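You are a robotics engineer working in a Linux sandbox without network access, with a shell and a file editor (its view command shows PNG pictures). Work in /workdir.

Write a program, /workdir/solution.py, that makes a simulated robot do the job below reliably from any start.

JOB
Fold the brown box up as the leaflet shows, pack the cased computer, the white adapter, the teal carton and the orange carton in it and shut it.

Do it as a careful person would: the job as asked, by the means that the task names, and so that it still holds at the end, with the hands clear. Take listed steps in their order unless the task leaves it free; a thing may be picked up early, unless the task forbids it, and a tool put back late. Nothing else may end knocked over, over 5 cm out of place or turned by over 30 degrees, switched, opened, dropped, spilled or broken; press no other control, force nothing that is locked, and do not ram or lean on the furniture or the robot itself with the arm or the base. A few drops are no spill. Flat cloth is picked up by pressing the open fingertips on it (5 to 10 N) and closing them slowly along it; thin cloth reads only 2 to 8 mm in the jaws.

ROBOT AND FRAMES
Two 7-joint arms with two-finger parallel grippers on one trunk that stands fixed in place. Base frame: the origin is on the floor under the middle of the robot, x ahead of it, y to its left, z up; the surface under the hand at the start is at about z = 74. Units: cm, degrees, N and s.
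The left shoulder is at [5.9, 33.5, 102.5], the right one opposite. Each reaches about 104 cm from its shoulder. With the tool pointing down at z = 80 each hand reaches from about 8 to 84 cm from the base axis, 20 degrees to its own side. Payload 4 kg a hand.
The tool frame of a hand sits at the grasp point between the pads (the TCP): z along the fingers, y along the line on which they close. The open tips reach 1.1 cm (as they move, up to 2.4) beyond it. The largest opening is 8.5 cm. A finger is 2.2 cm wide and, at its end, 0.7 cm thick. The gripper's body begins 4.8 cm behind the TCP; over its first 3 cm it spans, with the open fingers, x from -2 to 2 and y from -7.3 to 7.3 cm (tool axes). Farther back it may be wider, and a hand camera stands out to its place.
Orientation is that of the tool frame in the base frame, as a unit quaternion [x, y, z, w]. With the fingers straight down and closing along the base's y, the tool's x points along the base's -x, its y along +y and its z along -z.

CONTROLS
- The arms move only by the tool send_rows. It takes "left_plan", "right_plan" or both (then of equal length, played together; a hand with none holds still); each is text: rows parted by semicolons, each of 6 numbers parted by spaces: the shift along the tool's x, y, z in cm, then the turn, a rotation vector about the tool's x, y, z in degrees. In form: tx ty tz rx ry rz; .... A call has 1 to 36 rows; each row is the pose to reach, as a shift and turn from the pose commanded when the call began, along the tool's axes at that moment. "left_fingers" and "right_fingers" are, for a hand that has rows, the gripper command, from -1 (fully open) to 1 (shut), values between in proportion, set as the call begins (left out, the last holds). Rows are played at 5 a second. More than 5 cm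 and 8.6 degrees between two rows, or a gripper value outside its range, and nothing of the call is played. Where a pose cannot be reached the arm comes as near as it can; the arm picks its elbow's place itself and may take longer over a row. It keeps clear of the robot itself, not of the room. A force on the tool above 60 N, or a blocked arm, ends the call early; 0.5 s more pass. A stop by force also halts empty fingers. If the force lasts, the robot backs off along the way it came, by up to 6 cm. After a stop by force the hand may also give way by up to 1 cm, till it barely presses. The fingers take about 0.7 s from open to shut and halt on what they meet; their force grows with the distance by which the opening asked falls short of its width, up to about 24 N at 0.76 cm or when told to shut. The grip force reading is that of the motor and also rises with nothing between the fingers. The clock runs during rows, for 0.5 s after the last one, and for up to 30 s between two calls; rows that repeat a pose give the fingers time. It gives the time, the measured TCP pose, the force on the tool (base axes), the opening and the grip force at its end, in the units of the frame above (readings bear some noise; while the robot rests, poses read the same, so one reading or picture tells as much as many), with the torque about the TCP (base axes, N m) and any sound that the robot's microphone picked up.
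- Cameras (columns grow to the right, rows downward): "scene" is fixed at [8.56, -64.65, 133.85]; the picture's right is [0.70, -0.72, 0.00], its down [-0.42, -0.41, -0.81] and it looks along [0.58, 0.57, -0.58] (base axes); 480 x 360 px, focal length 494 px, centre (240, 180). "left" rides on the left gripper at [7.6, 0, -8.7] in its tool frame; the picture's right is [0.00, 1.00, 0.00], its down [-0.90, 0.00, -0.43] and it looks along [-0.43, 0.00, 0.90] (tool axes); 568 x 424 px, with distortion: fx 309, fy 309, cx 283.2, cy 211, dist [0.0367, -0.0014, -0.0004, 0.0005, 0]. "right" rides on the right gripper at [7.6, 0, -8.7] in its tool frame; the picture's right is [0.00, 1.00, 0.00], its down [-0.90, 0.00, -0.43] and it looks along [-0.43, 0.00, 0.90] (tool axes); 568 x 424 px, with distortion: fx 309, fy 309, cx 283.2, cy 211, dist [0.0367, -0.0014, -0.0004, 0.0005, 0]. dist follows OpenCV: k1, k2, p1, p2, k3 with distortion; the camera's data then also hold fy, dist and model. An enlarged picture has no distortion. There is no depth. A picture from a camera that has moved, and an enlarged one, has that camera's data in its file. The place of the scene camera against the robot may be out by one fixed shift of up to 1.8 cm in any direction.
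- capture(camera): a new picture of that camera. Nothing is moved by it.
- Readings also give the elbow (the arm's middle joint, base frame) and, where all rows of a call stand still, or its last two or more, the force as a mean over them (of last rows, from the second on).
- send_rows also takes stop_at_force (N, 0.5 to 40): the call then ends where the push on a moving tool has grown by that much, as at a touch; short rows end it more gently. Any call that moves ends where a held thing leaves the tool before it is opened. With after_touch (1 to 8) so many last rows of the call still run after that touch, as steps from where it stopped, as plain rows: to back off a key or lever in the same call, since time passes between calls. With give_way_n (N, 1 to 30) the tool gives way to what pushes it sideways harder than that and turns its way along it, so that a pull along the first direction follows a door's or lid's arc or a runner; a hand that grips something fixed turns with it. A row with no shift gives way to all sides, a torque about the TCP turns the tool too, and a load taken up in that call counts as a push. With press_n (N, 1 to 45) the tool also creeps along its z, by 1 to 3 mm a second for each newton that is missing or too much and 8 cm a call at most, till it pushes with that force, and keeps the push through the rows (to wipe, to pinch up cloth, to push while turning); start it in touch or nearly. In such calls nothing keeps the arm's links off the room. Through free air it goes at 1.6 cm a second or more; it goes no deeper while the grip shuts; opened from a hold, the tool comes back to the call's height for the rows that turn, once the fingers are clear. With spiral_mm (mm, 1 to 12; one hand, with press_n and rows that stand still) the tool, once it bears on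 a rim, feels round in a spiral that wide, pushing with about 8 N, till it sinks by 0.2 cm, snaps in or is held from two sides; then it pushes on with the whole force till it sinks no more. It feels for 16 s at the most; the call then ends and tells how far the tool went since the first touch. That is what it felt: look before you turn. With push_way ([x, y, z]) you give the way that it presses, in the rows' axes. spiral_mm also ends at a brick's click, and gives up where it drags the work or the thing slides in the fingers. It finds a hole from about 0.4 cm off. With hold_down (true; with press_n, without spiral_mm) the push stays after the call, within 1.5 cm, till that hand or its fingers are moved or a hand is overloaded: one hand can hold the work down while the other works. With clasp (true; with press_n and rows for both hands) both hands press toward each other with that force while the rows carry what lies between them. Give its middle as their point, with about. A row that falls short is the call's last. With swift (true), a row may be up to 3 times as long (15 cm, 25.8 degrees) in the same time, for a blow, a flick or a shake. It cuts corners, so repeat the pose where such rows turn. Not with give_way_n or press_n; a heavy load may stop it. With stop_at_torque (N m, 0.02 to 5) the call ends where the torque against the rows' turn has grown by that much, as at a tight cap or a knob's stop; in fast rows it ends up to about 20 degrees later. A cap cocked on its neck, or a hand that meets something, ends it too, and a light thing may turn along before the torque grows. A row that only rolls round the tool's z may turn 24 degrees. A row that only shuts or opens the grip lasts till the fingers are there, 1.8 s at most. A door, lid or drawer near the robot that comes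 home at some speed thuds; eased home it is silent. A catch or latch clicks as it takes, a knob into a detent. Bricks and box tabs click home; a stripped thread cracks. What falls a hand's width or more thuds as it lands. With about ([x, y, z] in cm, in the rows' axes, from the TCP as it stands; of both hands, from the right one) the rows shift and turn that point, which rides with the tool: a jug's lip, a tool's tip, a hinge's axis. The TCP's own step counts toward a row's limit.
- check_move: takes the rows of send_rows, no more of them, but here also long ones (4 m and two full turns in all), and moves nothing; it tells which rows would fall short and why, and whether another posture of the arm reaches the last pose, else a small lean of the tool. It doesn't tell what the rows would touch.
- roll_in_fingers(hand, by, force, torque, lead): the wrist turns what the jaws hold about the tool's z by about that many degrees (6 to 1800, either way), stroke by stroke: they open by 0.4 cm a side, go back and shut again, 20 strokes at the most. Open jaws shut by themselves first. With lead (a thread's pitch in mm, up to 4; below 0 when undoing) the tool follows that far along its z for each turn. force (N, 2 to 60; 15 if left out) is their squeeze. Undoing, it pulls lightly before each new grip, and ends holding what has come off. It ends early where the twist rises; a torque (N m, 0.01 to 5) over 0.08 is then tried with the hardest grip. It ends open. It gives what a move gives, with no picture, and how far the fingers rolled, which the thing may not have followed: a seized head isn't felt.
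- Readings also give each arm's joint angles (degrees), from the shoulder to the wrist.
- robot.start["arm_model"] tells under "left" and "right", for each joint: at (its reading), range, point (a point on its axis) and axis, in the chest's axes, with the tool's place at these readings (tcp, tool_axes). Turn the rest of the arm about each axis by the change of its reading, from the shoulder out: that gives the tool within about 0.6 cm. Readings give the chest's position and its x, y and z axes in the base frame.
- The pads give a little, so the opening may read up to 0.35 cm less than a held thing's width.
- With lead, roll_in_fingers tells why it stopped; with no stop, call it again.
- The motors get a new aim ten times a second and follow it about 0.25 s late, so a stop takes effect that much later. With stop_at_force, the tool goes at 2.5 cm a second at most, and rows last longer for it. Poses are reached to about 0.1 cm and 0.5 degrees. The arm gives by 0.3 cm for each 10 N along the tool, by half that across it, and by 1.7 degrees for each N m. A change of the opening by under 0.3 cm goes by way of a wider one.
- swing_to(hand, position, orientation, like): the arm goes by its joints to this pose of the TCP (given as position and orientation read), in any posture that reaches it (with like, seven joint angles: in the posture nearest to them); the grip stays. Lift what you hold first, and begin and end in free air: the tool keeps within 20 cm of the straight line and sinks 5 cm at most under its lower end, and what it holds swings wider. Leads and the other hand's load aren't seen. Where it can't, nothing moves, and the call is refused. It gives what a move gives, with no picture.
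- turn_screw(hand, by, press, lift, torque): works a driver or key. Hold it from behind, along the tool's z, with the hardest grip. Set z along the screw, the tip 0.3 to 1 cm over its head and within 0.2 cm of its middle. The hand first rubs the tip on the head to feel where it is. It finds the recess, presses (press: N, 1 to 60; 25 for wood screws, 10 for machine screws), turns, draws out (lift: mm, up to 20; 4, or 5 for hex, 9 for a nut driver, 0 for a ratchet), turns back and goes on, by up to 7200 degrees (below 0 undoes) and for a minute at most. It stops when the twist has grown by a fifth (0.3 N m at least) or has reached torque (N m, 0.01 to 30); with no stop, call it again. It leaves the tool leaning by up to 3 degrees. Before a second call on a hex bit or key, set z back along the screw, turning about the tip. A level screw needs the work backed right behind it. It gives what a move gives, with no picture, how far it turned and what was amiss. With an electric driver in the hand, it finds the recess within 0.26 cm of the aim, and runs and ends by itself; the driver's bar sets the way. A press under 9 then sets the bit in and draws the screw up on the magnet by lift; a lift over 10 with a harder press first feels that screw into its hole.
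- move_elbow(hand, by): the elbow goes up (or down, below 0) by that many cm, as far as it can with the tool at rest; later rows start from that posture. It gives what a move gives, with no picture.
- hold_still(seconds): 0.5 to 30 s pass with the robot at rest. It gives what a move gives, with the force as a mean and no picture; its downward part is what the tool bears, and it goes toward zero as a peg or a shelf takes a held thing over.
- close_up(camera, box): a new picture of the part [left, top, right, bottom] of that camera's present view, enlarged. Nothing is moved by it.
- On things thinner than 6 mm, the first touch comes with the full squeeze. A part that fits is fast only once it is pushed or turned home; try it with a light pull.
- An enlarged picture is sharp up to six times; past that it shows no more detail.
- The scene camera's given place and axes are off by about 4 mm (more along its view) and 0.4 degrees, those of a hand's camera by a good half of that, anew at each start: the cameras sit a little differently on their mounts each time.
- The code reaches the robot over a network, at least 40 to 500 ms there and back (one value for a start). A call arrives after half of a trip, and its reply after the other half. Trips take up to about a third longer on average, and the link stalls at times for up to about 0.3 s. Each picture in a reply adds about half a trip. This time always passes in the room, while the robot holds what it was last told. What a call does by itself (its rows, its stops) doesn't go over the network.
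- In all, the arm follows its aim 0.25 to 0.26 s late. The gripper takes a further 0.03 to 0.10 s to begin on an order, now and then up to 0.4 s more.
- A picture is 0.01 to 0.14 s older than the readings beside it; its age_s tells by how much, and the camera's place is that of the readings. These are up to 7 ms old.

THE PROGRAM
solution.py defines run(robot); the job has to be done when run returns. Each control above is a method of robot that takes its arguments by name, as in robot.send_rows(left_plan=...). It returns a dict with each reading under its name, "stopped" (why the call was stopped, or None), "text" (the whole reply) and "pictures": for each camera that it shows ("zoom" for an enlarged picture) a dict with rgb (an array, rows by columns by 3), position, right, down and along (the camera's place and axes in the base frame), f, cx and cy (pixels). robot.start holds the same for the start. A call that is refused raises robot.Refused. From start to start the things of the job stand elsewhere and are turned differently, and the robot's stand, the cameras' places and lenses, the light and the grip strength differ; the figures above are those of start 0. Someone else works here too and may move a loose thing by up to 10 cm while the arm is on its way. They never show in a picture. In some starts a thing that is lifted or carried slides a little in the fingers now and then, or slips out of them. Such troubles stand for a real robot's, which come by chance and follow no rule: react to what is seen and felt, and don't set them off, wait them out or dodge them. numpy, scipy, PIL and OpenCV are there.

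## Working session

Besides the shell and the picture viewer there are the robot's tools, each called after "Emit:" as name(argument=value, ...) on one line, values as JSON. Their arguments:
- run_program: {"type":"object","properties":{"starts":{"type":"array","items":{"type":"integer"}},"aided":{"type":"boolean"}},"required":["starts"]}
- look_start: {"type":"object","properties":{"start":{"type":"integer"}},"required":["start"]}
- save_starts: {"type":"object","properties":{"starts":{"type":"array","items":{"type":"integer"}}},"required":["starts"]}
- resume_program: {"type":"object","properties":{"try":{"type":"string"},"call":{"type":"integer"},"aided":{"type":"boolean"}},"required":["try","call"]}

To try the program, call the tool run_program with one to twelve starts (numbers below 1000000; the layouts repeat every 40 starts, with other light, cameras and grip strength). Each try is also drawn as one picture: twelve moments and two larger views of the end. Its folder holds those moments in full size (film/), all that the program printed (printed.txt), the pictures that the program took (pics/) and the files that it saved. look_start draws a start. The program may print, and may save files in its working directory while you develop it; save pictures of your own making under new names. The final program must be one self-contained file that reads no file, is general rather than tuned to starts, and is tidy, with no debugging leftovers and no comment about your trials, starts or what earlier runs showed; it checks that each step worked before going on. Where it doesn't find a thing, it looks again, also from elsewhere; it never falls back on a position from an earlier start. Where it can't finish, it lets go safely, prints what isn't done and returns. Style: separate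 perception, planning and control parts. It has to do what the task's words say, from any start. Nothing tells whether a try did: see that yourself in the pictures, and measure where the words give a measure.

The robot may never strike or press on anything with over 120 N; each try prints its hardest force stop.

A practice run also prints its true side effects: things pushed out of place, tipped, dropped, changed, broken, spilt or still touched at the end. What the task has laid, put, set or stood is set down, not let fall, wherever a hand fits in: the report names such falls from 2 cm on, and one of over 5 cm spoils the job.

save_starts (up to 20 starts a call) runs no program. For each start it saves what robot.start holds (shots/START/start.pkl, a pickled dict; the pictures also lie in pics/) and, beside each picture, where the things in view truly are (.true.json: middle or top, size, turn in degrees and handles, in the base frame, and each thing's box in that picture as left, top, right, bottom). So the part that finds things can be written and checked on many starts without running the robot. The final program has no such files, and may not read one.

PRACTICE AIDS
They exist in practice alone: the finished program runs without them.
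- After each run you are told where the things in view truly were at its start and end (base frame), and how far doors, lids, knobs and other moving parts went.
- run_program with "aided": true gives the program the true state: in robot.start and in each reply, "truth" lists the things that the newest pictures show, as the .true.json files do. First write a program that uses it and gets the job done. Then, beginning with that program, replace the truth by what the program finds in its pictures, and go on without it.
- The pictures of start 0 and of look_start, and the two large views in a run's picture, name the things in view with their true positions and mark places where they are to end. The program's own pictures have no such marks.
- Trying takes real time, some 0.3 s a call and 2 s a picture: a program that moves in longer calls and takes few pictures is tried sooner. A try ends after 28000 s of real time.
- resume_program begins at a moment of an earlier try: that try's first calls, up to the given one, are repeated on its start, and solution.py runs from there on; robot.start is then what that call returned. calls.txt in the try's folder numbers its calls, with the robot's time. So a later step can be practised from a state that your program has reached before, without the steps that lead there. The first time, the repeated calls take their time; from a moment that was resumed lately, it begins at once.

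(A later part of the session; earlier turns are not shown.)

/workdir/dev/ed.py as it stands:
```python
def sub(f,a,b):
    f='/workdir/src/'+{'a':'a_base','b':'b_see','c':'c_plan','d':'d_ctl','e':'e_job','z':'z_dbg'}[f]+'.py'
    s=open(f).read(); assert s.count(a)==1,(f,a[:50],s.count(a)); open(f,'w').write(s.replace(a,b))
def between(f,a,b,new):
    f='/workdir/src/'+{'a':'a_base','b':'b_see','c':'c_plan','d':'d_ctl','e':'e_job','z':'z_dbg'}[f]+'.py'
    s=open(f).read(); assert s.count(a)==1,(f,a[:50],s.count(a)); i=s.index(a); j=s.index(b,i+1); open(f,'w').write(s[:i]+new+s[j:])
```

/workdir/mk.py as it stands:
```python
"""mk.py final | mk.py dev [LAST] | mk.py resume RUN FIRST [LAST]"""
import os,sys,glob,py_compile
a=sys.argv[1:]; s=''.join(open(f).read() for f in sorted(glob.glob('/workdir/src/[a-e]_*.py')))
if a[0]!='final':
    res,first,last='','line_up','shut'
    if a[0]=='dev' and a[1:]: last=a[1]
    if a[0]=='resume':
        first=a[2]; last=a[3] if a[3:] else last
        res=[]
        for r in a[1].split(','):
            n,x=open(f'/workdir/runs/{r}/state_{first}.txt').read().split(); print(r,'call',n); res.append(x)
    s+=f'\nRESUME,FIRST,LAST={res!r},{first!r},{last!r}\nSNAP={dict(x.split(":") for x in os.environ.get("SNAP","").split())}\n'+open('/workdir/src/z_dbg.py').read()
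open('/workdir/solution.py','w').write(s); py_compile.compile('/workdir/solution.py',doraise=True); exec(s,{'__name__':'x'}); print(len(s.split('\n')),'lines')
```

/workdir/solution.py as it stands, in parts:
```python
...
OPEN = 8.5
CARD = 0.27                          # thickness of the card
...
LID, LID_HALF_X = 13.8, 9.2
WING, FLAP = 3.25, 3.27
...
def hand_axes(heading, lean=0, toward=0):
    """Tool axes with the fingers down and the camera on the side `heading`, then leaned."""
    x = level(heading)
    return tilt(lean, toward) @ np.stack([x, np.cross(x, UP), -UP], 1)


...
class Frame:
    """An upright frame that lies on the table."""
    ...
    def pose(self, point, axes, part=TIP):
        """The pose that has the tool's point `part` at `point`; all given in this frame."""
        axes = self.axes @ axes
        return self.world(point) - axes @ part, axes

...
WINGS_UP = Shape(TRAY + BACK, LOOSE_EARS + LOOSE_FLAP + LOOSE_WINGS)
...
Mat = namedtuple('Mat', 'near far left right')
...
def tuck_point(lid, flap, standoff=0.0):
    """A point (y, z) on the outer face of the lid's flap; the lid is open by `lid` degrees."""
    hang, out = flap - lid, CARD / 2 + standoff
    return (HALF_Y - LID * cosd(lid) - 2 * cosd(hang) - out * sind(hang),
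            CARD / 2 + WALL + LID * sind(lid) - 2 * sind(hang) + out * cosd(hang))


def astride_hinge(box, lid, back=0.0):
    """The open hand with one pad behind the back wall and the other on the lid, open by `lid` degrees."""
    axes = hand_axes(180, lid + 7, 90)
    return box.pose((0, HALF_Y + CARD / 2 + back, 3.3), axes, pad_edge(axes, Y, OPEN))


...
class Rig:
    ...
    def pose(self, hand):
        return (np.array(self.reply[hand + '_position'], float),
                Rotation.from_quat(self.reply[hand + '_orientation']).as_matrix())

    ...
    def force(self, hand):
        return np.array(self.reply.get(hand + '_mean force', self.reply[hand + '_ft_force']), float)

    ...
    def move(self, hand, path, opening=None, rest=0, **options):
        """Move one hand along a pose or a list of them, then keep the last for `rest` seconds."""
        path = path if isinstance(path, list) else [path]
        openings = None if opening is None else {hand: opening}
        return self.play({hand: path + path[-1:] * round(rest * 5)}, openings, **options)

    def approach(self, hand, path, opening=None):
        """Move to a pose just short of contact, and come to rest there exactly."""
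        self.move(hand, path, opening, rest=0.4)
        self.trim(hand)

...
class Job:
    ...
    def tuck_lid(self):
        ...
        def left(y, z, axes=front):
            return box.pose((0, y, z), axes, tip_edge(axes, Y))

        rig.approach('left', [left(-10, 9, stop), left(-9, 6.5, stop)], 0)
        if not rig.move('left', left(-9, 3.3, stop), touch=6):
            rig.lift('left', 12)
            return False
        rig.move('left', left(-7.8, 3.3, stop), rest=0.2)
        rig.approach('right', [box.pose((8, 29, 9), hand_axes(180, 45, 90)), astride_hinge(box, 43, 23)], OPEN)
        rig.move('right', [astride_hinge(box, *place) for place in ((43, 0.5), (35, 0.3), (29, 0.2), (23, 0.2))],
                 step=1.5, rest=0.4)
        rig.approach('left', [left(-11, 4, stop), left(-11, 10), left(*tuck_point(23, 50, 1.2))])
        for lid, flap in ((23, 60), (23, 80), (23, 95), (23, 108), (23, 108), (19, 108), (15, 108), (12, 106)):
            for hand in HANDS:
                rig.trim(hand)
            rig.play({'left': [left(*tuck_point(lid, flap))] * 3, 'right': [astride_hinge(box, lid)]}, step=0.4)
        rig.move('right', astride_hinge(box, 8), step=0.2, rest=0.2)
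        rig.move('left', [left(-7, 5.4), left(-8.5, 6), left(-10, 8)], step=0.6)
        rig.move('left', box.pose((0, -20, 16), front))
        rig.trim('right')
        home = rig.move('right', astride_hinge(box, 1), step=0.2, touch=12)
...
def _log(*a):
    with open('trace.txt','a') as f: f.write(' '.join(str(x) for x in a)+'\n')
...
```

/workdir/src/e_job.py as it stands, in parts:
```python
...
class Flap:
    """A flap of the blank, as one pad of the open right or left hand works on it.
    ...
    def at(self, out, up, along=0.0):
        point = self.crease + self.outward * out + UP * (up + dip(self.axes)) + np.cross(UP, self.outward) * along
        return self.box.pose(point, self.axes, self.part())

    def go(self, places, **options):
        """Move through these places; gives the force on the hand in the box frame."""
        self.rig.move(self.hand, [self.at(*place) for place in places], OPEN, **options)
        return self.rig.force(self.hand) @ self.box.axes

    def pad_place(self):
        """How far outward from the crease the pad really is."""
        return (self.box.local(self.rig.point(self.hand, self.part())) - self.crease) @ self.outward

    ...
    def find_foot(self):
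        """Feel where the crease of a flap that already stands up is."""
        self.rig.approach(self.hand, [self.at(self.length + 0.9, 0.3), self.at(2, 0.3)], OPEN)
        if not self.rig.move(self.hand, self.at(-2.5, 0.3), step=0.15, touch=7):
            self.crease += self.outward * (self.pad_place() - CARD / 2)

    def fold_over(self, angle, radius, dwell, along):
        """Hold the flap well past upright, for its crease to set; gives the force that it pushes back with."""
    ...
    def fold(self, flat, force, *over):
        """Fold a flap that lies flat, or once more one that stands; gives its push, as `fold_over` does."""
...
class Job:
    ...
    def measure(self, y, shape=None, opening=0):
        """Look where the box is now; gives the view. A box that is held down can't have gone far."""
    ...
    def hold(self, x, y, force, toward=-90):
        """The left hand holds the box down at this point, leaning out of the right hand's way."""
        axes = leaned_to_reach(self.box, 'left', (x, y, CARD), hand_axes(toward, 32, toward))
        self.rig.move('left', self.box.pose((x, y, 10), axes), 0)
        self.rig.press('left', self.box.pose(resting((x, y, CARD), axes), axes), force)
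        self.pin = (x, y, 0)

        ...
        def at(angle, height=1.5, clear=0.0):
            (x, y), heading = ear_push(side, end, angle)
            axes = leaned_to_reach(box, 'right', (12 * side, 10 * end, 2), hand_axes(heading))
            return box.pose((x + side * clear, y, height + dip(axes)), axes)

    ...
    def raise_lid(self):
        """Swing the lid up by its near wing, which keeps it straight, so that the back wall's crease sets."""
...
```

```bash
cd /workdir && cat src/b_see.py; cat src/z_dbg.py; cat dev/tr.sh
```

```text
# ======================================================================================
# Perception
# ======================================================================================

MAT_TONE = np.array([0.76, 1.0, 0.88], np.float32)      # the green mat under white light
# The hand's own open fingers in its picture: one of them, as (right, down) per unit of depth.
OWN_FINGER = np.array([(0.31, 0.12), (0.46, 0.12), (0.68, 0.32), (1.0, 0.42), (1.0, 0.8),
                       (0.55, 0.8), (0.52, 0.55), (0.38, 0.5), (0.31, 0.3)])

Mat = namedtuple('Mat', 'near far left right')
Edges = namedtuple('Edges', 'view points normals pixels expected')
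Sighting = namedtuple('Sighting', 'frame score')


def sample(image, pixels):
    """The image's values at an array of shape (rows, columns, 2) of pixel places."""
    pixels = pixels.astype(np.float32)
    return cv2.remap(image, pixels[..., 0], pixels[..., 1], cv2.INTER_LINEAR,
                     borderMode=cv2.BORDER_REPLICATE)


def shades(tone):
    """Lightness, and how much redder and bluer than green a colour is."""
    total = tone.sum(-1) + 0.06
    return total / 3, (tone[..., 0] - tone[..., 1]) / total, (tone[..., 2] - tone[..., 1]) / total


def has_colour(tone, ranges):
    return np.all([(low <= v) & (v <= high) for v, (low, high) in zip(shades(tone), ranges)], 0)


class Camera:
    """What has been learned of one hand's camera: its colour cast and its error of mounting."""

    def __init__(self):
        self.gain = None
        self.mount = np.zeros(6)     # a shift and a turn, in the camera's own axes

    def balance(self, rgb):
        if self.gain is None:
            red, green, blue = np.moveaxis(rgb, -1, 0)
            mat = (green > 1.12 * red) & (green < 1.9 * red) & (green > 1.03 * blue) & (green > 50)
            if mat.mean() < 0.02:
                return rgb / 150
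            self.gain = MAT_TONE / np.median(rgb[mat], 0)
        return rgb * self.gain


class View:
    """One picture, and the mapping from the room into it."""

    def __init__(self, picture, camera):
        self.camera = camera
        self.tone = camera.balance(cv2.GaussianBlur(picture['rgb'].astype(np.float32), (0, 0), 0.7))
        self.position = np.array(picture['position'], float)
        self.axes = np.array([picture[key] for key in ('right', 'down', 'along')], float).T
        self.focal = np.array([picture['f'], picture.get('fy') or picture['f']])
        self.centre = np.array([picture['cx'], picture['cy']])
        self.lens = np.zeros(5) if picture.get('dist') is None else picture['dist']

    def project(self, points, mount=None):
        mount = self.camera.mount if mount is None else mount
        seen = (points - self.position) @ self.axes - mount[:3]
        seen = seen @ Rotation.from_rotvec(np.radians(mount[3:])).as_matrix()
        x, y = (np.clip(seen[..., i] / np.maximum(seen[..., 2], 0.1), -3, 3) for i in (0, 1))
        k1, k2, p1, p2, k3 = self.lens
        r2 = np.minimum(x * x + y * y, 2)
        scale = 1 + r2 * (k1 + r2 * (k2 + r2 * k3))
        bent = (x * scale + 2 * p1 * x * y + p2 * (r2 + 2 * x * x),
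                y * scale + 2 * p2 * x * y + p1 * (r2 + 2 * y * y))
        return np.stack(bent, -1) * self.focal + self.centre

    def shows(self, pixels, margin=2):
        size = np.array(self.tone.shape[1::-1]) - 1
        return np.all((pixels >= margin) & (pixels <= size - margin), -1)

    def clear_of_fingers(self, pixels):
        mask = np.ones(self.tone.shape[:2], np.float32)
        for side in (1, -1):
            cv2.fillPoly(mask, [np.int32(OWN_FINGER * (side, 1) * self.focal + self.centre)], 0)
        return self.shows(pixels) & (sample(mask, pixels) > 0.5)


class Plan:
    """A level grid over a part of the table; its rows run along x and its columns along y."""

    def __init__(self, x_range, y_range, height, cell):
        self.cell = cell
        x, y = np.meshgrid(np.arange(*x_range, cell), np.arange(*y_range, cell), indexing='ij')
        self.points = np.stack([x, y, np.full_like(x, TABLE + height)], -1)

    def picture(self, view):
        """The colours that the view shows on the grid, and where in the picture they lie."""
        pixels = view.project(self.points)
        return sample(view.tone, pixels) * view.shows(pixels)[..., None], pixels

    def stencil(self, polygons, yaw, radius):
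        """The polygons, turned by `yaw`, as a mask around the middle of a square of cells."""
        half = int(radius / self.cell)
        mask = np.zeros((2 * half + 1,) * 2, np.uint8)
        for polygon in polygons:
            cells = (polygon @ turn(UP, yaw).T)[:, 1::-1] / self.cell + half
            cv2.fillConvexPoly(mask, cv2.convexHull(np.int32(np.round(cells * 16))), 1, shift=4)
        return mask.astype(np.float32)


def correlate(image, kernel):
    return cv2.filter2D(image.astype(np.float32), -1, kernel, borderType=cv2.BORDER_CONSTANT)


def find_mat(views):
    plan = Plan((20, 110), (-85, 65), 0, 0.5)
    green = np.any([has_colour(plan.picture(view)[0], GREEN) for view in views], 0)
    green = cv2.morphologyEx(green.astype(np.uint8), cv2.MORPH_OPEN, np.ones((4, 4)))
    if green.sum() < 2000:
        return None
    (near, right), (far, left) = np.percentile(plan.points[green > 0][:, :2], (0.2, 99.8), 0)
    return Mat(near, far, left, right)


def search_box(views, shape, last=None):
    """Where the box roughly lies, anywhere in the views; it can't have turned far since `last`."""
    plan = Plan((15, 110), (-85, 55), CARD, 0.7)
    votes = 0
    for view in views:
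        tone = plan.picture(view)[0]
        light, red, _ = shades(tone)
        votes = votes + has_colour(tone, BROWN) * 1.0 - ((red < 0.03) & (light > 0.4))
    best = (0.5, None)
    for yaw in range(0, 360, 3) if last is None else last.yaw + np.arange(-45, 46, 3):
        inside = plan.stencil(shape.solids, yaw, 33)
        around = (cv2.dilate(inside, np.ones((7, 7))) - inside) * (1 - plan.stencil(shape.unsure, yaw, 33))
        score = correlate(np.sign(votes), inside - around) / inside.sum()
        if score.max() > best[0]:
            best = (score.max(), Frame(*plan.points.reshape(-1, 3)[score.argmax(), :2], yaw))
    return best[1]


def outline(view, frame, shape):
    """Points of the box's outline in this view (box frame), and their outward ways in the picture."""
    covered = np.zeros(view.tone.shape[:2], np.float32)
    points, normals = [], []
    for index, solid in enumerate(shape.solids + shape.unsure):
        pixels = view.project(frame.world(solid))
        hull = cv2.convexHull(pixels.astype(np.float32), returnPoints=False)[:, 0]
        cv2.fillConvexPoly(covered, np.int32(np.round(pixels[hull] * 16)), 1, shift=4)
        if index >= len(shape.solids):
            continue
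        for a, b in zip(hull, np.roll(hull, -1)):
            count = int(np.linalg.norm(solid[b] - solid[a]) / 0.4)
            along = pixels[b] - pixels[a]
            for share in (np.arange(count) + 0.5) / max(count, 1):
                points.append(solid[a] + share * (solid[b] - solid[a]))
                normals.append(np.array([along[1], -along[0]]) / (np.linalg.norm(along) + 1e-9))
    points, normals = np.array(points), np.array(normals)
    pixels = view.project(frame.world(points))
    beyond = pixels[:, None] + normals[:, None] * np.array([2.0, 4.0, 6.0])[:, None]
    free = (sample(covered, beyond).max(1) < 0.5) & view.shows(pixels, 7)
    return points[free], normals[free]


def card_edges(view, frame, shape, window):
    """Where card gives way to mat or table, within `window` pixels of the expected outline."""
    points, normals = outline(view, frame, shape)
    if not len(points):
        return Edges(view, points, normals, normals, 0)
    gap = 7                                               # half pixels to either side of an edge
    steps = np.arange(-2 * window - gap, 2 * window + gap + 1) / 2
    pixels = view.project(frame.world(points))
    light, red, blue = shades(sample(view.tone, pixels[:, None] + normals[:, None] * steps[:, None]))
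    warmth = 2 * red - blue
    inner, outer = warmth[:, :-2 * gap], warmth[:, 2 * gap:]
    fits = (inner > 0.17) & (outer < 0.08) & (light[:, 2 * gap:] > 0.25) & (light[:, :-2 * gap] > 0.2)
    middle = (inner + outer) / 2
    before, after = warmth[:, gap:-gap] - middle, warmth[:, gap + 1:1 - gap] - middle
    place = steps[gap:-gap] + 0.5 * before / np.maximum(before - after, 1e-6)
    slack = np.where(fits & (before >= 0) & (after < 0), np.abs(place), np.inf)
    found = np.isfinite(slack.min(1))
    shift = place[np.arange(len(points)), slack.argmin(1)]
    return Edges(view, points[found], normals[found], (pixels + normals * shift[:, None])[found], len(points))


def edge_errors(edges, frame, mount=None):
    return ((edges.view.project(frame.world(edges.points), mount) - edges.pixels) * edges.normals).sum(1)


def edge_support(views, frame, shape):
    """The share of the expected outline at which the views show an edge of the card."""
    found = [card_edges(view, frame, shape, 3) for view in views]
    close = sum((np.abs(edge_errors(edges, frame)) < 1.5).sum() for edges in found if len(edges.points))
    return close / max(100, sum(edges.expected for edges in found))


def fit_box(views, frame, shape, pin=None, calibrate=False):
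    """The box frame that lays the shape's outline on the views, or None if they don't show it.

    `pin` is a point of the box that a finger holds down, and so has hardly moved.
    With `calibrate`, the mounting errors of the cameras are worked out along with the frame.
    """
    anchor, firmness = ((0, 0, 0), 0.3) if pin is None else (pin, 12)
    anchored = frame.world(anchor)
    cameras = list(dict.fromkeys(view.camera for view in views)) if calibrate else []
    mounts = np.array([camera.mount for camera in cameras]).reshape(-1, 6)
    spread = np.array([0.15, 0.15, 0.25, 0.2, 0.2, 0.2])
    for window in (14, 8, 4, 3):
        found = [card_edges(view, frame, shape, window) for view in views]
        if sum(len(edges.points) for edges in found) < 25:
            return None

        def errors(values):
            tried = dict(zip(cameras, values[3:].reshape(-1, 6)))
            moved = frame.moved(values[:3])
            misses = np.concatenate([edge_errors(edges, moved, tried.get(edges.view.camera)) for edges in found])
            damped = misses / (1 + (5 * misses / window) ** 2) ** 0.45
            return np.r_[damped, firmness * (moved.world(anchor) - anchored), 0.1 * values[2],
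                         1.5 * (values[3:].reshape(-1, 6) / spread).ravel()]

        values = least_squares(errors, np.r_[0, 0, 0, mounts.ravel()], max_nfev=25).x
        frame, mounts = frame.moved(values[:3]), values[3:].reshape(-1, 6)
        for camera, mount in zip(cameras, mounts):
            camera.mount = mount
    return frame if edge_support(views, frame, shape) > 0.2 else None


def follow_box(view, last, shape):
    """The frame that fits the view best, for a box that may have slid or turned a little since `last`."""
    steps = [(0, y, 0) for y in (0, -1.5, 1.5, -3, 3)] + [(x, 0, yaw) for x in (-1.5, 1.5) for yaw in (-7, 0, 7)]
    fits = [fit_box([view], last.moved(step), shape) for step in steps]
    return max(filter(None, fits), key=lambda frame: edge_support([view], frame, shape), default=None)


def colour_share(view, frame, points, colour):
    """The share of these points (box frame) at which the view shows this colour."""
    pixels = view.project(frame.world(points))[None]
    return (has_colour(sample(view.tone, pixels), colour) & view.shows(pixels)).mean()


def card_share(view, frame, points):
    return colour_share(view, frame, points, BROWN)


def item_edges(view, item, frame):
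    """Points on the edges of a thing that face the camera, and their cross ways in the picture."""
    corners = cuboid(item.size)
    eye = frame.local(view.position)
    shares = np.linspace(0.15, 0.85, 12)[:, None]
    points, ways = [], []
    for i in range(4):
        along = corners[(i + 1) % 4] - corners[i]
        faces_camera = (eye - corners[i]) @ np.cross(along, UP) > 0.15 * eye[2] * np.linalg.norm(along)
        for start in [corners[i + 4]] + [corners[i]] * int(faces_camera):
            points.append(start + shares * along)
            ends = view.project(frame.world([start, start + along]))
            way = (ends[1] - ends[0]) / np.linalg.norm(ends[1] - ends[0])
            ways.append(np.tile((way[1], -way[0]), (len(shares), 1)))
    return np.concatenate(points), np.concatenate(ways)


def item_colour(tone, item):
    return np.any([has_colour(tone, colour) for colour in item.colours], 0)


def fit_item(view, item, frame, floor=0.0):
    """Lay the thing on the view, from a rough place: its edges on edges, the rim of its top on its colour."""
    logs = np.log(view.tone + 0.08)
    coloured = item_colour(view.tone, item).astype(np.float32)
    corners = cuboid(np.subtract(item.size, (0.7, 0.7, 0)))[4:]
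    rim = np.concatenate([np.linspace(corners[i - 1], corners[i], 10)[1:-1] for i in range(4)])
    grid = np.stack(np.meshgrid(*[np.linspace(-1, 1, 7)] * 3), -1).reshape(-1, 3)

    def in_picture(points, states):
        cos, sin = cosd(states[:, 2:]), sind(states[:, 2:])
        pixels = view.project(np.stack(np.broadcast_arrays(
            states[:, :1] + cos * points[:, 0] - sin * points[:, 1],
            states[:, 1:2] + sin * points[:, 0] + cos * points[:, 1], TABLE + floor + points[:, 2]), -1))
        return pixels, view.clear_of_fingers(pixels[len(grid) // 2][None])[0]

    for span, half_gap in ((0.9, 2.5), (0.3, 1.5), (0.1, 1.5)):
        points, ways = item_edges(view, item, frame)
        states = frame.state + grid * span * (1, 1, 12)
        (pixels, seen), (rim_pixels, rim_seen) = in_picture(points, states), in_picture(rim, states)
        if min(seen.mean(), rim_seen.mean()) < 0.45:
            return Sighting(frame, 0.1)
        step = ways * half_gap
        contrast = np.linalg.norm(sample(logs, pixels + step) - sample(logs, pixels - step), axis=-1)
        scores = ((contrast / (contrast + 0.3))[:, seen].mean(1) * np.sqrt(seen.mean())
                  * (0.3 + 0.7 * sample(coloured, rim_pixels)[:, rim_seen].mean(1)))
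        frame = Frame(*states[scores.argmax()])
    return Sighting(frame, scores.max())


def find_item(view, item, x_range, y_range, floor=0.0):
    """The likeliest place of the thing within these bounds, and how well it fits (0 if nowhere)."""
    plan = Plan(np.add(x_range, (-6, 6)), np.add(y_range, (-6, 6)), floor + item.size[2], 0.25)
    tone, pixels = plan.picture(view)
    seen = view.clear_of_fingers(pixels)
    coloured = item_colour(tone, item) & seen
    logs = np.log(cv2.GaussianBlur(tone, (0, 0), 0.8) + 0.08)
    slopes = np.gradient(logs, axis=(0, 1))
    half = np.array(item.size[:2]) / 2
    best, yaws = np.zeros(seen.shape), np.zeros(seen.shape)
    for yaw in range(0, 180, 10):
        top = plan.stencil([block(half[0] - 0.2, 0.2 - half[1], half[1] - 0.2)], yaw, 6)
        fill = correlate(coloured, top / top.sum())
        sides = []
        for axis in (0, 1):
            way = level(yaw + 90 * axis)
            slope = np.linalg.norm(slopes[0] * way[0] + slopes[1] * way[1], axis=-1)
            slope = np.where(seen, slope / (slope + 0.1), 0.15)
            strip = block(0.2, -0.7 * half[1 - axis], 0.7 * half[1 - axis]) + X * half[axis]
            for sign in (1, -1):
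                side = plan.stencil([strip * sign], yaw + 90 * axis, 6)
                sides.append(correlate(slope, side / side.sum()))
        score = np.clip((fill - 0.4) / 0.3, 0, 1) * (np.mean(sides, 0) + np.min(sides, 0)) / 2
        yaws[score > best] = yaw
        best = np.maximum(best, score)
    margin = int(6 / plan.cell)
    peaks = np.where(best == cv2.dilate(best, np.ones((9, 9))), best, 0)[margin:-margin, margin:-margin]
    rough = [Frame(*plan.points[row + margin, column + margin, :2], yaws[row + margin, column + margin])
             for row, column in zip(*np.unravel_index(np.argsort(-peaks, None)[:5], peaks.shape))
             if peaks[row, column] > max(0.18, 0.6 * peaks.max())]

    def best_fit(frames):
        return max((fit_item(view, item, frame, floor) for frame in frames),
                   key=lambda sighting: sighting.score, default=Sighting(None, 0.0))

    seen = best_fit(frame.moved((0, 0, quarter)) for frame in rough for quarter in (0, 90))
    if seen.score < 0.25:
        return seen
    # An edge behind the thing, such as the table's, may have been taken for one of its own.
    beside = best_fit(seen.frame.moved(1.5 * level(seen.frame.yaw + way)) for way in (0, 90, 180, 270))
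    return beside if beside.score > seen.score + 0.02 else seen


# ---------------- development only ----------------
import inspect, pickle, base64, traceback
np.set_printoptions(precision=1, suppress=True, linewidth=250)
_D = dict(n=0, T={}, seen={}, job=None, log=[])
_AB={'right side':'RS','left side':'LS','right front ear':'RFE','left front ear':'LFE','right back ear':'RBE','left back ear':'LBE','front wall':'FW','wall top':'WT','inner wall':'IW','back wall':'BW','lid':'LID','right lid wing':'RW','left lid wing':'LW','lid flap':'LF'}
_STD=('clock','position','orientation','ft_force','torque','opening','grasp_force','joint angles','elbow','z of','axes','mean force','pressing with','stops so far')
def _log(*a):
    with open('trace.txt','a') as f: f.write(' '.join(str(x) for x in a)+'\n')
def _where():
    st=[f.function for f in inspect.stack(0)][::-1]
    st=[x for x in st[st.index('run')+1:] if x not in ('run','play','call','_call','move','_where','<listcomp>','go','w','<genexpr>','_w','_fine')]
    return '.'.join(st[-3:])
def _truebox():
    b=_D['T'].get('brown box'); return b and Frame(*b['centre'][:2],b['yaw'])
def _note(o):
    t=o.get('truth'); out=[]
    if not t: return ''
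    if isinstance(t,dict): t=t.get('things',t)
    for x in t:
        n=x['name']; _D['T'][n]=x; k=_AB.get(n[10:])
        if k and abs(x['now']-_D['seen'].get(k,0))>1.9: out.append(f"{k}{x['now']:.0f}"); _D['seen'][k]=x['now']
        if n=='brown box' or n in [i.name for i in ITEMS]:
            v=np.array([*x['centre'],x['yaw']%360/5,x.get('tilt',0)/5])
            if np.abs(v-_D['seen'].get(n,0)).max()>0.25: out.append(f"{n.split()[1 if n[0] in 'bcw' else 0][:4]}{x['centre']}{x['yaw']:.0f}t{x.get('tilt')}".replace(' ','')); _D['seen'][n]=v
    return ' '.join(out)
_call0=Rig.call
def _call(self,name,**k):
    _D['n']+=1
    try: o=_call0(self,name,**k)
    except Trouble as e: _log(_D['n'],_where(),e); raise
    ch=_note(o); B=_D['job'].box or ROOM; s=''
    if name!='capture':
        for h in HANDS:
            if h+'_plan' in k or k.get('hand')==h:
                if h in self.holding: s+=f' {h[0]}hold{self.force(h)[2]:.0f}'; continue
                s+=f" {h[0].upper()} {B.local(self.point(h))} F{np.round(self.force(h)@B.axes).astype(int)} o{self.opening(h):.2f}"
                q=np.array(o[h+'_joint angles'])
                if (np.abs(q)>np.array([75,120,110,140,165,110,165])).any() or min(q[1],q[5])<3: s+=f' Q{np.round(q).astype(int)}'
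        for l in o['text'].split('\n'):
            if not any(l.split(':')[0].endswith(w) for w in _STD): s+=' |'+l[:160]
    if name!='capture' or ch: _log(_D['n'],f"t{self.reply['clock']:.0f}",_where(),' '.join(s.split()).replace('[ ','['),ch)
    for fn,cam in SNAP.items():
        if name=='send_rows' and fn in _where(): _call(self,'capture',camera=cam)
    return o
Rig.call=_call
def _wrap(name,show):
    f0=globals()[name]
    def w(*a,**k):
        r=f0(*a,**k)
        if not(name=='fit_box' and 'follow_box' in [f.function for f in inspect.stack(0)]): _log('   ',name,show(r,*a,**k))
        return r
    globals()[name]=w
def _f2(v): return ' '.join(f'{x:.2f}' for x in v)
def _showbox(r,views,frame,shape,*a,**k):
    if r is None: return 'NONE'
    E=[card_edges(v,r,shape,3) for v in views]; t=_truebox()
    return f"{_f2(r.state)} moved {_f2(frame.offset_to(r))} n {sum(len(e.points) for e in E)}/{sum(e.expected for e in E)}"+(f" ERR {_f2(t.offset_to(r))}" if t else '')
def _showitem(r,view,item,*a,**k):
    t=_D['T'].get(item.name)
    if r.frame is None: return item.name+' none'
    return f"{item.name} {r.score:.2f} {_f2(r.frame.state)}"+(f" ERR {_f2([*(r.frame.origin[:2]-t['centre'][:2]),wrap(r.frame.yaw-t['yaw'],180)])}" if t else '')
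_wrap('fit_box',_showbox); _wrap('follow_box',lambda r,v,*a:_showbox(r,[v],*a)); _wrap('find_item',_showitem); _wrap('colour_share',lambda r,*a:f'{r:.2f}')
_wrap('folding_place',lambda r,mat,p:f'{r.state} {np.array(mat)}')
_init0=Job.__init__
def _init(self,robot):
    _init0(self,robot); _D['job']=self; _log(_note(robot.start))
    if RESUME:
        d=min((pickle.loads(base64.b64decode(r)) for r in RESUME),key=lambda d:sum(np.linalg.norm(d['aim'][h][0]-self.rig.pose(h)[0]) for h in HANDS)); _D['n']=d['n']; self.mat=Mat(*d['mat']); self.box=Frame(*d['box'])
        self.shape=globals()[d['shape']]; self.places={ITEMS[i]:Frame(*v) for i,v in d['places'].items()}; self.rig.holding=set(d['holding']); self.pin=d.get('pin')
        for h in HANDS: c=self.rig.cameras[h]; c.gain,c.mount=np.float32(d['cam'][h][0]),np.array(d['cam'][h][1]); self.rig.aim[h]=tuple(np.array(x) for x in d['aim'][h])
Job.__init__=_init
STEPS=['line_up','fold_sides','fold_ears','raise_front','lock_front','fold_back','fold_wings','raise_lid','pack','shut']
def _stage(name):
    f0=getattr(Job,name)
    def _w(self):
        if not STEPS.index(FIRST)<=STEPS.index(name)<=STEPS.index(LAST): return
        if self.box:
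            d=dict(n=_D['n'],mat=[float(v) for v in self.mat],box=self.box.state.tolist(),shape=[k for k,v in globals().items() if v is self.shape][0],places={ITEMS.index(i):p.state.tolist() for i,p in self.places.items()},holding=list(self.rig.holding),pin=self.pin,
                cam={h:(c.gain.tolist(),c.mount.tolist()) for h,c in self.rig.cameras.items()},aim={h:[x.tolist() for x in self.rig.aim[h]] for h in HANDS})
            open(f'state_{name}.txt','w').write(f"{_D['n']} "+base64.b64encode(pickle.dumps(d)).decode())
        _log('=====',name,*[np.round(self.rig.reply[h+'_joint angles']).astype(int) for h in HANDS])
        try: return f0(self)
        except Trouble as e: _log('TROUBLE',e); raise
        except Exception: _log(traceback.format_exc()); raise
    setattr(Job,name,_w)
for _n in STEPS: _stage(_n)
#!/bin/bash
# tr.sh RUN FROM TO [width]   (NI=1 hides the items)
awk -v a="===== $2" -v b="===== $3" 'index($0,a){p=1} index($0,b){p=0} p' /workdir/runs/$1/trace.txt | grep -v 'look *$' | sed 's/|stopped in row \([0-9]*\).*left the tool; the commanded pose is now the measured one\.\?/|LEFT\1/; s/|stopped in row [0-9]* ([a-z]* hand): the force on the tool changed by as much as was asked; the commanded pose is now the measured one\.\?/|TOUCH/; s/lock_front\.//; s/into_tray\.//; s/shut\.tuck_lid\.\?//; s/^\([0-9]*\) t[0-9]* /\1 /; s/\. /.0 /g; s/,74.1\]/]/' | ( if [ -n "$NI" ]; then sed -E 's/ (comp|adap|teal|oran)\[[^ ]*//g'; else cat; fi ) | cut -c1-${4:-150}
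```

```bash
cd /workdir && tail -30 solution.py; ls runs | tail -20; sed -n 255,285p runs/076_start157/calls.txt | cut -c1-200
```

```text
STEPS=['line_up','fold_sides','fold_ears','raise_front','lock_front','fold_back','fold_wings','raise_lid','pack','shut']
def _stage(name):
    f0=getattr(Job,name)
    def _w(self):
        if not STEPS.index(FIRST)<=STEPS.index(name)<=STEPS.index(LAST): return
        if self.box:
            d=dict(n=_D['n'],mat=[float(v) for v in self.mat],box=self.box.state.tolist(),shape=[k for k,v in globals().items() if v is self.shape][0],places={ITEMS.index(i):p.state.tolist() for i,p in self.places.items()},holding=list(self.rig.holding),pin=self.pin,
                cam={h:(c.gain.tolist(),c.mount.tolist()) for h,c in self.rig.cameras.items()},aim={h:[x.tolist() for x in self.rig.aim[h]] for h in HANDS})
            open(f'state_{name}.txt','w').write(f"{_D['n']} "+base64.b64encode(pickle.dumps(d)).decode())
        _log('=====',name,*[np.round(self.rig.reply[h+'_joint angles']).astype(int) for h in HANDS])
        try: return f0(self)
        except Trouble as e: _log('TROUBLE',e); raise
        except Exception: _log(traceback.format_exc()); raise
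    setattr(Job,name,_w)
for _n in STEPS: _stage(_n)

def run(robot):
    job=Job(robot); rig=job.rig
    job.box=Frame(53.9,-6.9,180); rig.holding.add('left'); job.pin=(0,15,0); job.shape=ONE_WING_UP
    side,shape=1,WINGS_UP
    axes = hand_axes(90, 5, 0)
    flap = Flap(job, 'right', (LID_HALF_X, 19.5, 0), X, WING, axes)
    push=flap.fold_over(174,2.4,6,2.8); _log('push',push)
    for attempt in range(2):
        job.measure(17, shape)
        rig.move('right', job.box.pose((11.5 * side, 22, 8), axes), OPEN)
        flap = Flap(job, 'right', (LID_HALF_X * side, 19.5, 0), X * side, WING, axes)
        push = flap.fold(False, 15, 174, 2.4, 6, 2.8 * side); _log('push',push,flap.crease)
    job.measure(17, shape)
    job.raise_lid()
070_start133
070_start138
071_start106
072_start106
073_start106
074_start106
075_start106
076_start141
076_start143
076_start146
076_start151
076_start154
076_start157
076_start162
076_start165
076_start171
076_start177
077_start157
078_start157
079_start157
255 527.5 s send_rows
256 528.4 s send_rows
257 529.8 s send_rows
258 531.6 s send_rows
259 532.8 s send_rows
260 533.9 s send_rows
261 535.5 s send_rows
262 536.7 s send_rows
263 537.9 s send_rows
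264 540.6 s send_rows
265 541.6 s send_rows
266 544.0 s send_rows
267 547.4 s send_rows
268 554.2 s send_rows
269 555.7 s send_rows
270 559.1 s send_rows
271 559.1 s capture
272 563.8 s send_rows
273 565.0 s send_rows
274 566.8 s send_rows
275 568.5 s send_rows
276 569.8 s send_rows
277 571.6 s send_rows
278 573.5 s send_rows
279 574.7 s send_rows
280 575.9 s send_rows
281 577.0 s send_rows
282 578.2 s send_rows
283 585.3 s send_rows
284 591.1 s send_rows
285 593.3 s send_rows
```

```bash
cd /workdir && python3 - <<'EOF'
exec(open('dev/ed.py').read())
between('e','    def find_foot(self):','    def fold_over(','''    def find_foot(self):
        """Feel where the crease of a flap that already stands up is.

        It goes by plain short steps, since a stop at a touch would also ease the other hand's hold.
        """
        self.rig.approach(self.hand, [self.at(self.length + 0.9, 0.3), self.at(1.5, 0.3)], OPEN)
        for out in np.arange(1.2, -2.5, -0.3):
            if self.go([(out, 0.3)], rest=0.4) @ self.outward > 4:
                self.crease += self.outward * (self.pad_place() - CARD / 2)
                return

''')
EOF
sed -n '/def find_foot/,/def fold(self/p' src/e_job.py
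python3 mk.py dev && cat >> solution.py <<'EOF'

def run(robot):
    job=Job(robot); rig=job.rig
    job.box=Frame(54.9,-6.7,180); rig.holding.add('left'); job.pin=(0,15,0); job.shape=WINGS_UP
    job.mat=Mat(49.4,90,40,-55)
    p,a=rig.aim['left']; rig.aim['left']=(p+np.array([0,0,-0.0]),a)
    side,shape=1,WINGS_UP
    axes = hand_axes(90, 5, 0)
    _log('left force', rig.force('left'))
    rig.move('right', job.box.pose((11.5 * side, 22, 8), axes), OPEN)
    flap = Flap(job, 'right', (LID_HALF_X * side, 19.5, 0), X * side, WING, axes)
    push = flap.fold(False, 15, 174, 2.4, 6, 2.8 * side); _log('push',push,flap.crease)
    job.measure(17, shape)
    job.raise_lid()
EOF
cat runs/079_start157/trace.txt | head -20 | cut -c1-220
```

```text
    def find_foot(self):
        """Feel where the crease of a flap that already stands up is.

        It goes by plain short steps, since a stop at a touch would also ease the other hand's hold.
        """
        self.rig.approach(self.hand, [self.at(self.length + 0.9, 0.3), self.at(1.5, 0.3)], OPEN)
        for out in np.arange(1.2, -2.5, -0.3):
            if self.go([(out, 0.3)], rest=0.4) @ self.outward > 4:
                self.crease += self.outward * (self.pad_place() - CARD / 2)
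                return

    def fold_over(self, angle, radius, dwell, along):
        """Hold the flap well past upright, for its crease to set; gives the force that it pushes back with."""
        edge = self.length
        self.go([(edge + 0.9, 0.3), (edge + 0.5, 0.1)]
                + [(edge * cosd(a) - 0.45, max(0.1, edge * sind(a) - 1.0)) for a in (10, 20, 28, 36, 44, 52, 60)])
        over = [(*flap_arc(radius, a), along * min(1, (a - 60) / 40)) for a in [*range(70, angle, 10), angle]]
        push = self.go(over, rest=0.4)
        if np.linalg.norm(push) > 2:
            push = self.go(over[-1:], rest=dwell)
        self.go([(*flap_arc(radius + 0.2, a), along) for a in (125, 100)] + [(1, edge + 0.5, along), (1.5, 8, along)])
        return push

    def fold(self, flat, force, *over):
1816 lines
box[54.9,-6.7,76.0]-180t12 comp[78.1,21.1,75.3]63t0 adap[51.3,16.6,75.2]-11t0 teal[66.3,30.5,75.2]-51t0 oran[43.3,18.5,75.1]-65t0 RW10 BW8 LID5 RBE83 LBE85 LW98 LF51 RS89 LS88 IW98
1 t544 fold_over lhold24 R [6. 19.5 1. ] F[0 1 1] o8.50 
2 t548 fold_over lhold23 R [2.5 22.3 -0.3] F[0 0 0] o8.50 
3 t549 fold_over lhold23 R [6.4 22.3 7.3] F[0 1 0] o8.50 
push [-0.2 -0.2 -0.1]
4 t552 measure.view_box lhold23 R [4.1 16.9 17.9] F[0 0 0] o0.00 
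    fit_box NONE
6 t554 measure.view_box lhold24 R [8. 19.8 17.8] F[1 0 0] o0.00 
    fit_box NONE
8 t555 measure.view_box lhold23 R [1.3 18. 18.1] F[-1 0 0] o0.00 
    fit_box NONE
10 t559  lhold24 R [11.5 21.9 8.2] F[-1 0 0] o8.50 
11 t560 fold lhold23 R [9.2 19.5 6.2] F[0 0 0] o8.50 
12 t562 fold.find_foot.approach lhold23 R [7. 19.6 -0.5] F[1 -1 1] o8.50 
13 t563 fold.find_foot lhold2 R [6.9 19.5 -0.6] F[-1 0 -1] o8.50 |stopped in row 5 (right hand): the force on the tool changed by as much as was asked; the commanded pose now lies on the row's line, as far along as the t
14 t566 fold.fold_over lhold1 R [8. 19.6 1.1] F[0 1 0] o8.50 
15 t569 fold.fold_over lhold2 R [4.4 22.3 -0.1] F[0 0 0] o8.50 
16 t571 fold.fold_over lhold3 R [8.3 22.4 7.2] F[0 0 0] o8.50 
push [ 0.   0.1 -0.1] [11.1 19.5  0. ]
17 t575 measure.view_box lhold2 R [4.4 16.9 17.8] F[0 -1 0] o0.00 
```

Emit:
resume_program(try="076_start157", call=271, aided=true)

```text
start 157: the program crashed; ended at 592 s after 17 calls; force stops 0; side effects: kit box lid is still touched; picture: runs/080_start157/film.png
truly, at the start (base frame, cm): brown box middle [51.6, -9.7, 74.1], turned -171.0 degrees; cased computer middle [78.1, 21.1, 75.3], turned 63.0 degrees; brown box inside top [51.6, -9.9, 74.3], turned -171.0 degrees; white adapter middle [51.3, 16.6, 75.2], turned -11.0 degrees; teal carton middle [66.3, 30.5, 75.2], turned -51.0 degrees; orange carton middle [43.3, 18.5, 75.1], turned -65.0 degrees; brown box right side middle [40.0, -11.4, 74.1], turned to 0.0 degrees (shut 90.0, open 0.0); brown box right back ear middle [41.4, -20.7, 74.1], turned to 0.0 degrees (shut 90.0, open 0.0); brown box back wall middle [53.0, -19.1, 74.1], turned to -0.0 degrees (shut 90.0, open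 0.0); brown box right front ear middle [38.6, -1.9, 74.1], turned to 0.0 degrees (shut 90.0, open 0.0); brown box front wall middle [50.2, -0.3, 74.1], turned to -0.0 degrees (shut 90.0, open 0.0); brown box wall top middle [49.9, 2.0, 74.1], turned to -0.0 degrees (shut 90.0, open 0.0); brown box inner wall middle [49.5, 4.4, 74.1], turned to 0.0 degrees (shut 90.0, open 0.0); brown box right lid wing middle [43.8, -29.8, 74.1], turned to 0.0 degrees (shut 90.0, open 0.0); brown box lid middle [54.3, -27.9, 74.1], turned to 0.0 degrees (shut 90.0, open 0.0); brown box left side middle [63.2, -8.0, 74.1], turned to 0.0 degrees (shut 90.0, open 0.0)
truly, at the end (base frame, cm): brown box middle [53.5, -7.2, 76.1], turned -174.0 degrees; brown box inside top [53.6, -7.4, 76.3], turned -174.0 degrees; white adapter middle [51.3, 16.6, 75.2], turned -11.0 degrees; orange carton middle [43.3, 18.5, 75.1], turned -65.0 degrees; brown box back wall middle [54.5, -16.5, 74.3], turned to 8.0 degrees (shut 90.0, open 0.0); brown box lid middle [55.5, -25.3, 74.1], turned to 4.9 degrees (shut 90.0, open 0.0); brown box right back ear middle [47.0, -15.6, 76.5], turned to 82.6 degrees (shut 90.0, open 0.0); brown box left back ear middle [61.7, -14.0, 76.6], turned to 84.6 degrees (shut 90.0, open 0.0); brown box right lid wing middle [46.7, -26.6, 75.7], turned to 100.2 degrees (shut 90.0, open 0.0); brown box left lid wing middle [64.5, -24.7, 75.7], turned to 97.7 degrees (shut 90.0, open 0.0); brown box lid flap middle [56.4, -33.2, 75.4], turned to 51.1 degrees (shut 90.0, open 0.0); brown box right side middle [44.0, -8.7, 78.2], turned to 88.8 degrees (shut 90.0, open 0.0); brown box left side middle [63.2, -6.6, 78.2], turned to 88.4 degrees (shut 90.0, open 0.0); brown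 box inner wall middle [52.9, -1.2, 79.8], turned to 98.3 degrees (shut 90.0, open 0.0); brown box wall top middle [52.9, -1.3, 81.8], turned to 80.6 degrees (shut 90.0, open 0.0); brown box front wall middle [52.8, -0.5, 79.8], turned to 89.3 degrees (shut 90.0, open 0.0)
truly, parts that move: brown box right side turns from 90 (shut) to 0 (open) degrees: 0 at the start, 0 to 88.9 on the way, 88.8 at the end; brown box right back ear turns from 90 (shut) to 0 (open) degrees: 0 at the start, 0 to 82.6 on the way, 82.6 at the end; brown box back wall turns from 90 (shut) to 0 (open) degrees: -0 at the start, -0 to 8 on the way, 8 at the end; brown box right front ear turns from 90 (shut) to 0 (open) degrees: 0 at the start, 0 to 89.5 on the way, 89.5 at the end; brown box front wall turns from 90 (shut) to 0 (open) degrees: -0 at the start, -0 to 89.3 on the way, 89.3 at the end; brown box wall top turns from 90 (shut) to 0 (open) degrees: -0 at the start, -0 to 80.6 on the way, 80.6 at the end; brown box inner wall turns from 90 (shut) to 0 (open) degrees: 0 at the start, 0 to 98.3 on the way, 98.3 at the end; brown box right lid wing turns from 90 (shut) to 0 (open) degrees: 0 at the start, 0 to 168.8 on the way, 100.2 at the end
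Traceback (most recent call last):
  File "solution.py", line 1829, in run
    job.raise_lid()
    ~~~~~~~~~~~~~^^
  File "solution.py", line 1808, in _w
    cam={h:(c.gain.tolist(),c.mount.tolist()) for h,c in self.rig.cameras.items()},aim={h:[x.tolist() for x in self.rig.aim[h]] for h in HANDS})
            ^^^^^^^^^^^^^
AttributeError: 'NoneType' object has no attribute 'tolist'
```

```bash
cd /workdir && cat runs/080_start157/trace.txt | cut -c1-200
```

```text
box[53.6,-7.3,76.1]-174t13 BW8 LID5 RBE83 LBE85 LW98 RW81 LF51 RS89 LS88 IW98 WT81 FW89 RFE90
left force [ 7.7 -6.5 21. ]
1 t562  lhold23 R [11.4 22.2 8. ] F[1 0 0] o8.50 
2 t563 fold lhold21 R [8.9 19.7 6.1] F[0 0 -1] o8.50 
3 t565 fold.find_foot.approach lhold21 R [6.2 19.8 -0.5] F[0 0 0] o8.50 
4 t566 fold.find_foot lhold21 R [6.1 19.4 -0.6] F[0 0 0] o8.50 
5 t567 fold.find_foot lhold21 R [5.9 19.3 -0.7] F[0 0 0] o8.50 
6 t568 fold.find_foot lhold21 R [5.5 19.3 -0.7] F[0 0 0] o8.50 
7 t569 fold.find_foot lhold21 R [5.3 19.3 -0.7] F[0 0 0] o8.50 
8 t571 fold.find_foot lhold21 R [4.9 19.2 -0.7] F[0 0 0] o8.50 
9 t572 fold.find_foot lhold21 R [4.7 19.2 -0.7] F[0 0 0] o8.50 
10 t573 fold.find_foot lhold21 R [4.5 19.2 -0.7] F[1 0 0] o8.50 RW84
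11 t574 fold.find_foot lhold21 R [4.5 19.2 -0.7] F[6 -1 1] o8.50 
12 t576 fold.fold_over lhold22 R [5.5 19.3 0.8] F[0 0 -1] o8.50 RW81
13 t580 fold.fold_over lhold21 R [2. 21.9 -0.3] F[1 -2 5] o8.50 RW168
14 t587 fold.fold_over lhold21 R [2. 21.9 -0.3] F[1 -2 5] o8.50 
15 t588 fold.fold_over lhold22 R [6. 22. 7.3] F[0 0 0] o8.50 RW100
push [ 0.8 -2.   4.5] [ 8.6 19.5  0. ]
16 t592 measure.view_box lhold22 R [4.3 16.7 17.7] F[0 0 0] o0.00 
    fit_box 54.56 -6.70 180.92 moved -0.34 -0.00 0.92 n 44/80 ERR 1.06 0.50 -5.08
```

```bash
cd /workdir && grep -n "force\|stop" runs/076_start157/printed.txt | head; tail -22 runs/076_start157/calls.txt | cut -c1-150; ls runs/076_start157 runs/076_start157/film | head -40
```

```text
1:Stopped: a move ended early: stopped in row 4 (right hand): the force on the tool passed its limit at 66 N (the readings are from after the stop); the commanded pose is now the measured one. Not done: shut the lid.
428 855.8 s send_rows
429 858.0 s send_rows
430 859.5 s send_rows
431 863.7 s send_rows
432 865.1 s send_rows
433 866.9 s send_rows
434 868.5 s send_rows
435 870.1 s send_rows
436 870.1 s capture
437 873.3 s send_rows
438 875.9 s send_rows
439 877.7 s send_rows
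440 878.7 s send_rows
441 880.7 s send_rows
442 885.5 s send_rows
443 887.4 s send_rows
444 890.0 s send_rows
445 891.2 s send_rows
446 892.4 s send_rows
447 893.8 s send_rows
448 895.7 s send_rows
449 897.7 s send_rows
runs/076_start157:
calls.txt
film
film.png
pics
printed.txt
solution.py

runs/076_start157/film:
00_0s.png
01_45s.png
02_71s.png
03_109s.png
04_161s.png
05_207s.png
06_289s.png
07_359s.png
08_497s.png
09_689s.png
10_769s.png
11_898s.png
```

```bash
cd /workdir && python3 - <<'EOF'
exec(open('dev/ed.py').read())
sub('e','''        rig.move('right', [astride_hinge(box, *place) for place in ((43, 0.5), (35, 0.3), (29, 0.2), (23, 0.2))],
                 step=1.5, rest=0.4)
        rig.approach('left', [left(-11, 4, stop), left(-11, 10), left(*tuck_point(23, 50, 1.2))])
''','''        rig.move('right', astride_hinge(box, 43, 0.5), step=1.5)
        if not rig.move('right', [astride_hinge(box, *place) for place in ((35, 0.3), (29, 0.2), (23, 0.2))],
                        step=1.5, rest=0.4, touch=30):
            rig.move('right', [astride_hinge(box, 43, 0.5), astride_hinge(box, 43, 23)])
            rig.move('left', [left(-11, 4, stop), left(-11, 12, stop)])
            return False
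        rig.approach('left', [left(-11, 4, stop), left(-11, 10), left(*tuck_point(23, 50, 1.2))])
''')
EOF
python3 mk.py final && awk 'length>120' solution.py | wc -l; python3 -m pyflakes solution.py 2>&1 | head; cp solution.py dev/solution_081.py; rm -rf dev/src_081; cp -r src dev/src_081; md5sum solution.py
```

```text
1729 lines
0
python3.13: No module named pyflakes
1111520ed0081c21773177f3b516b05e  solution.py
```

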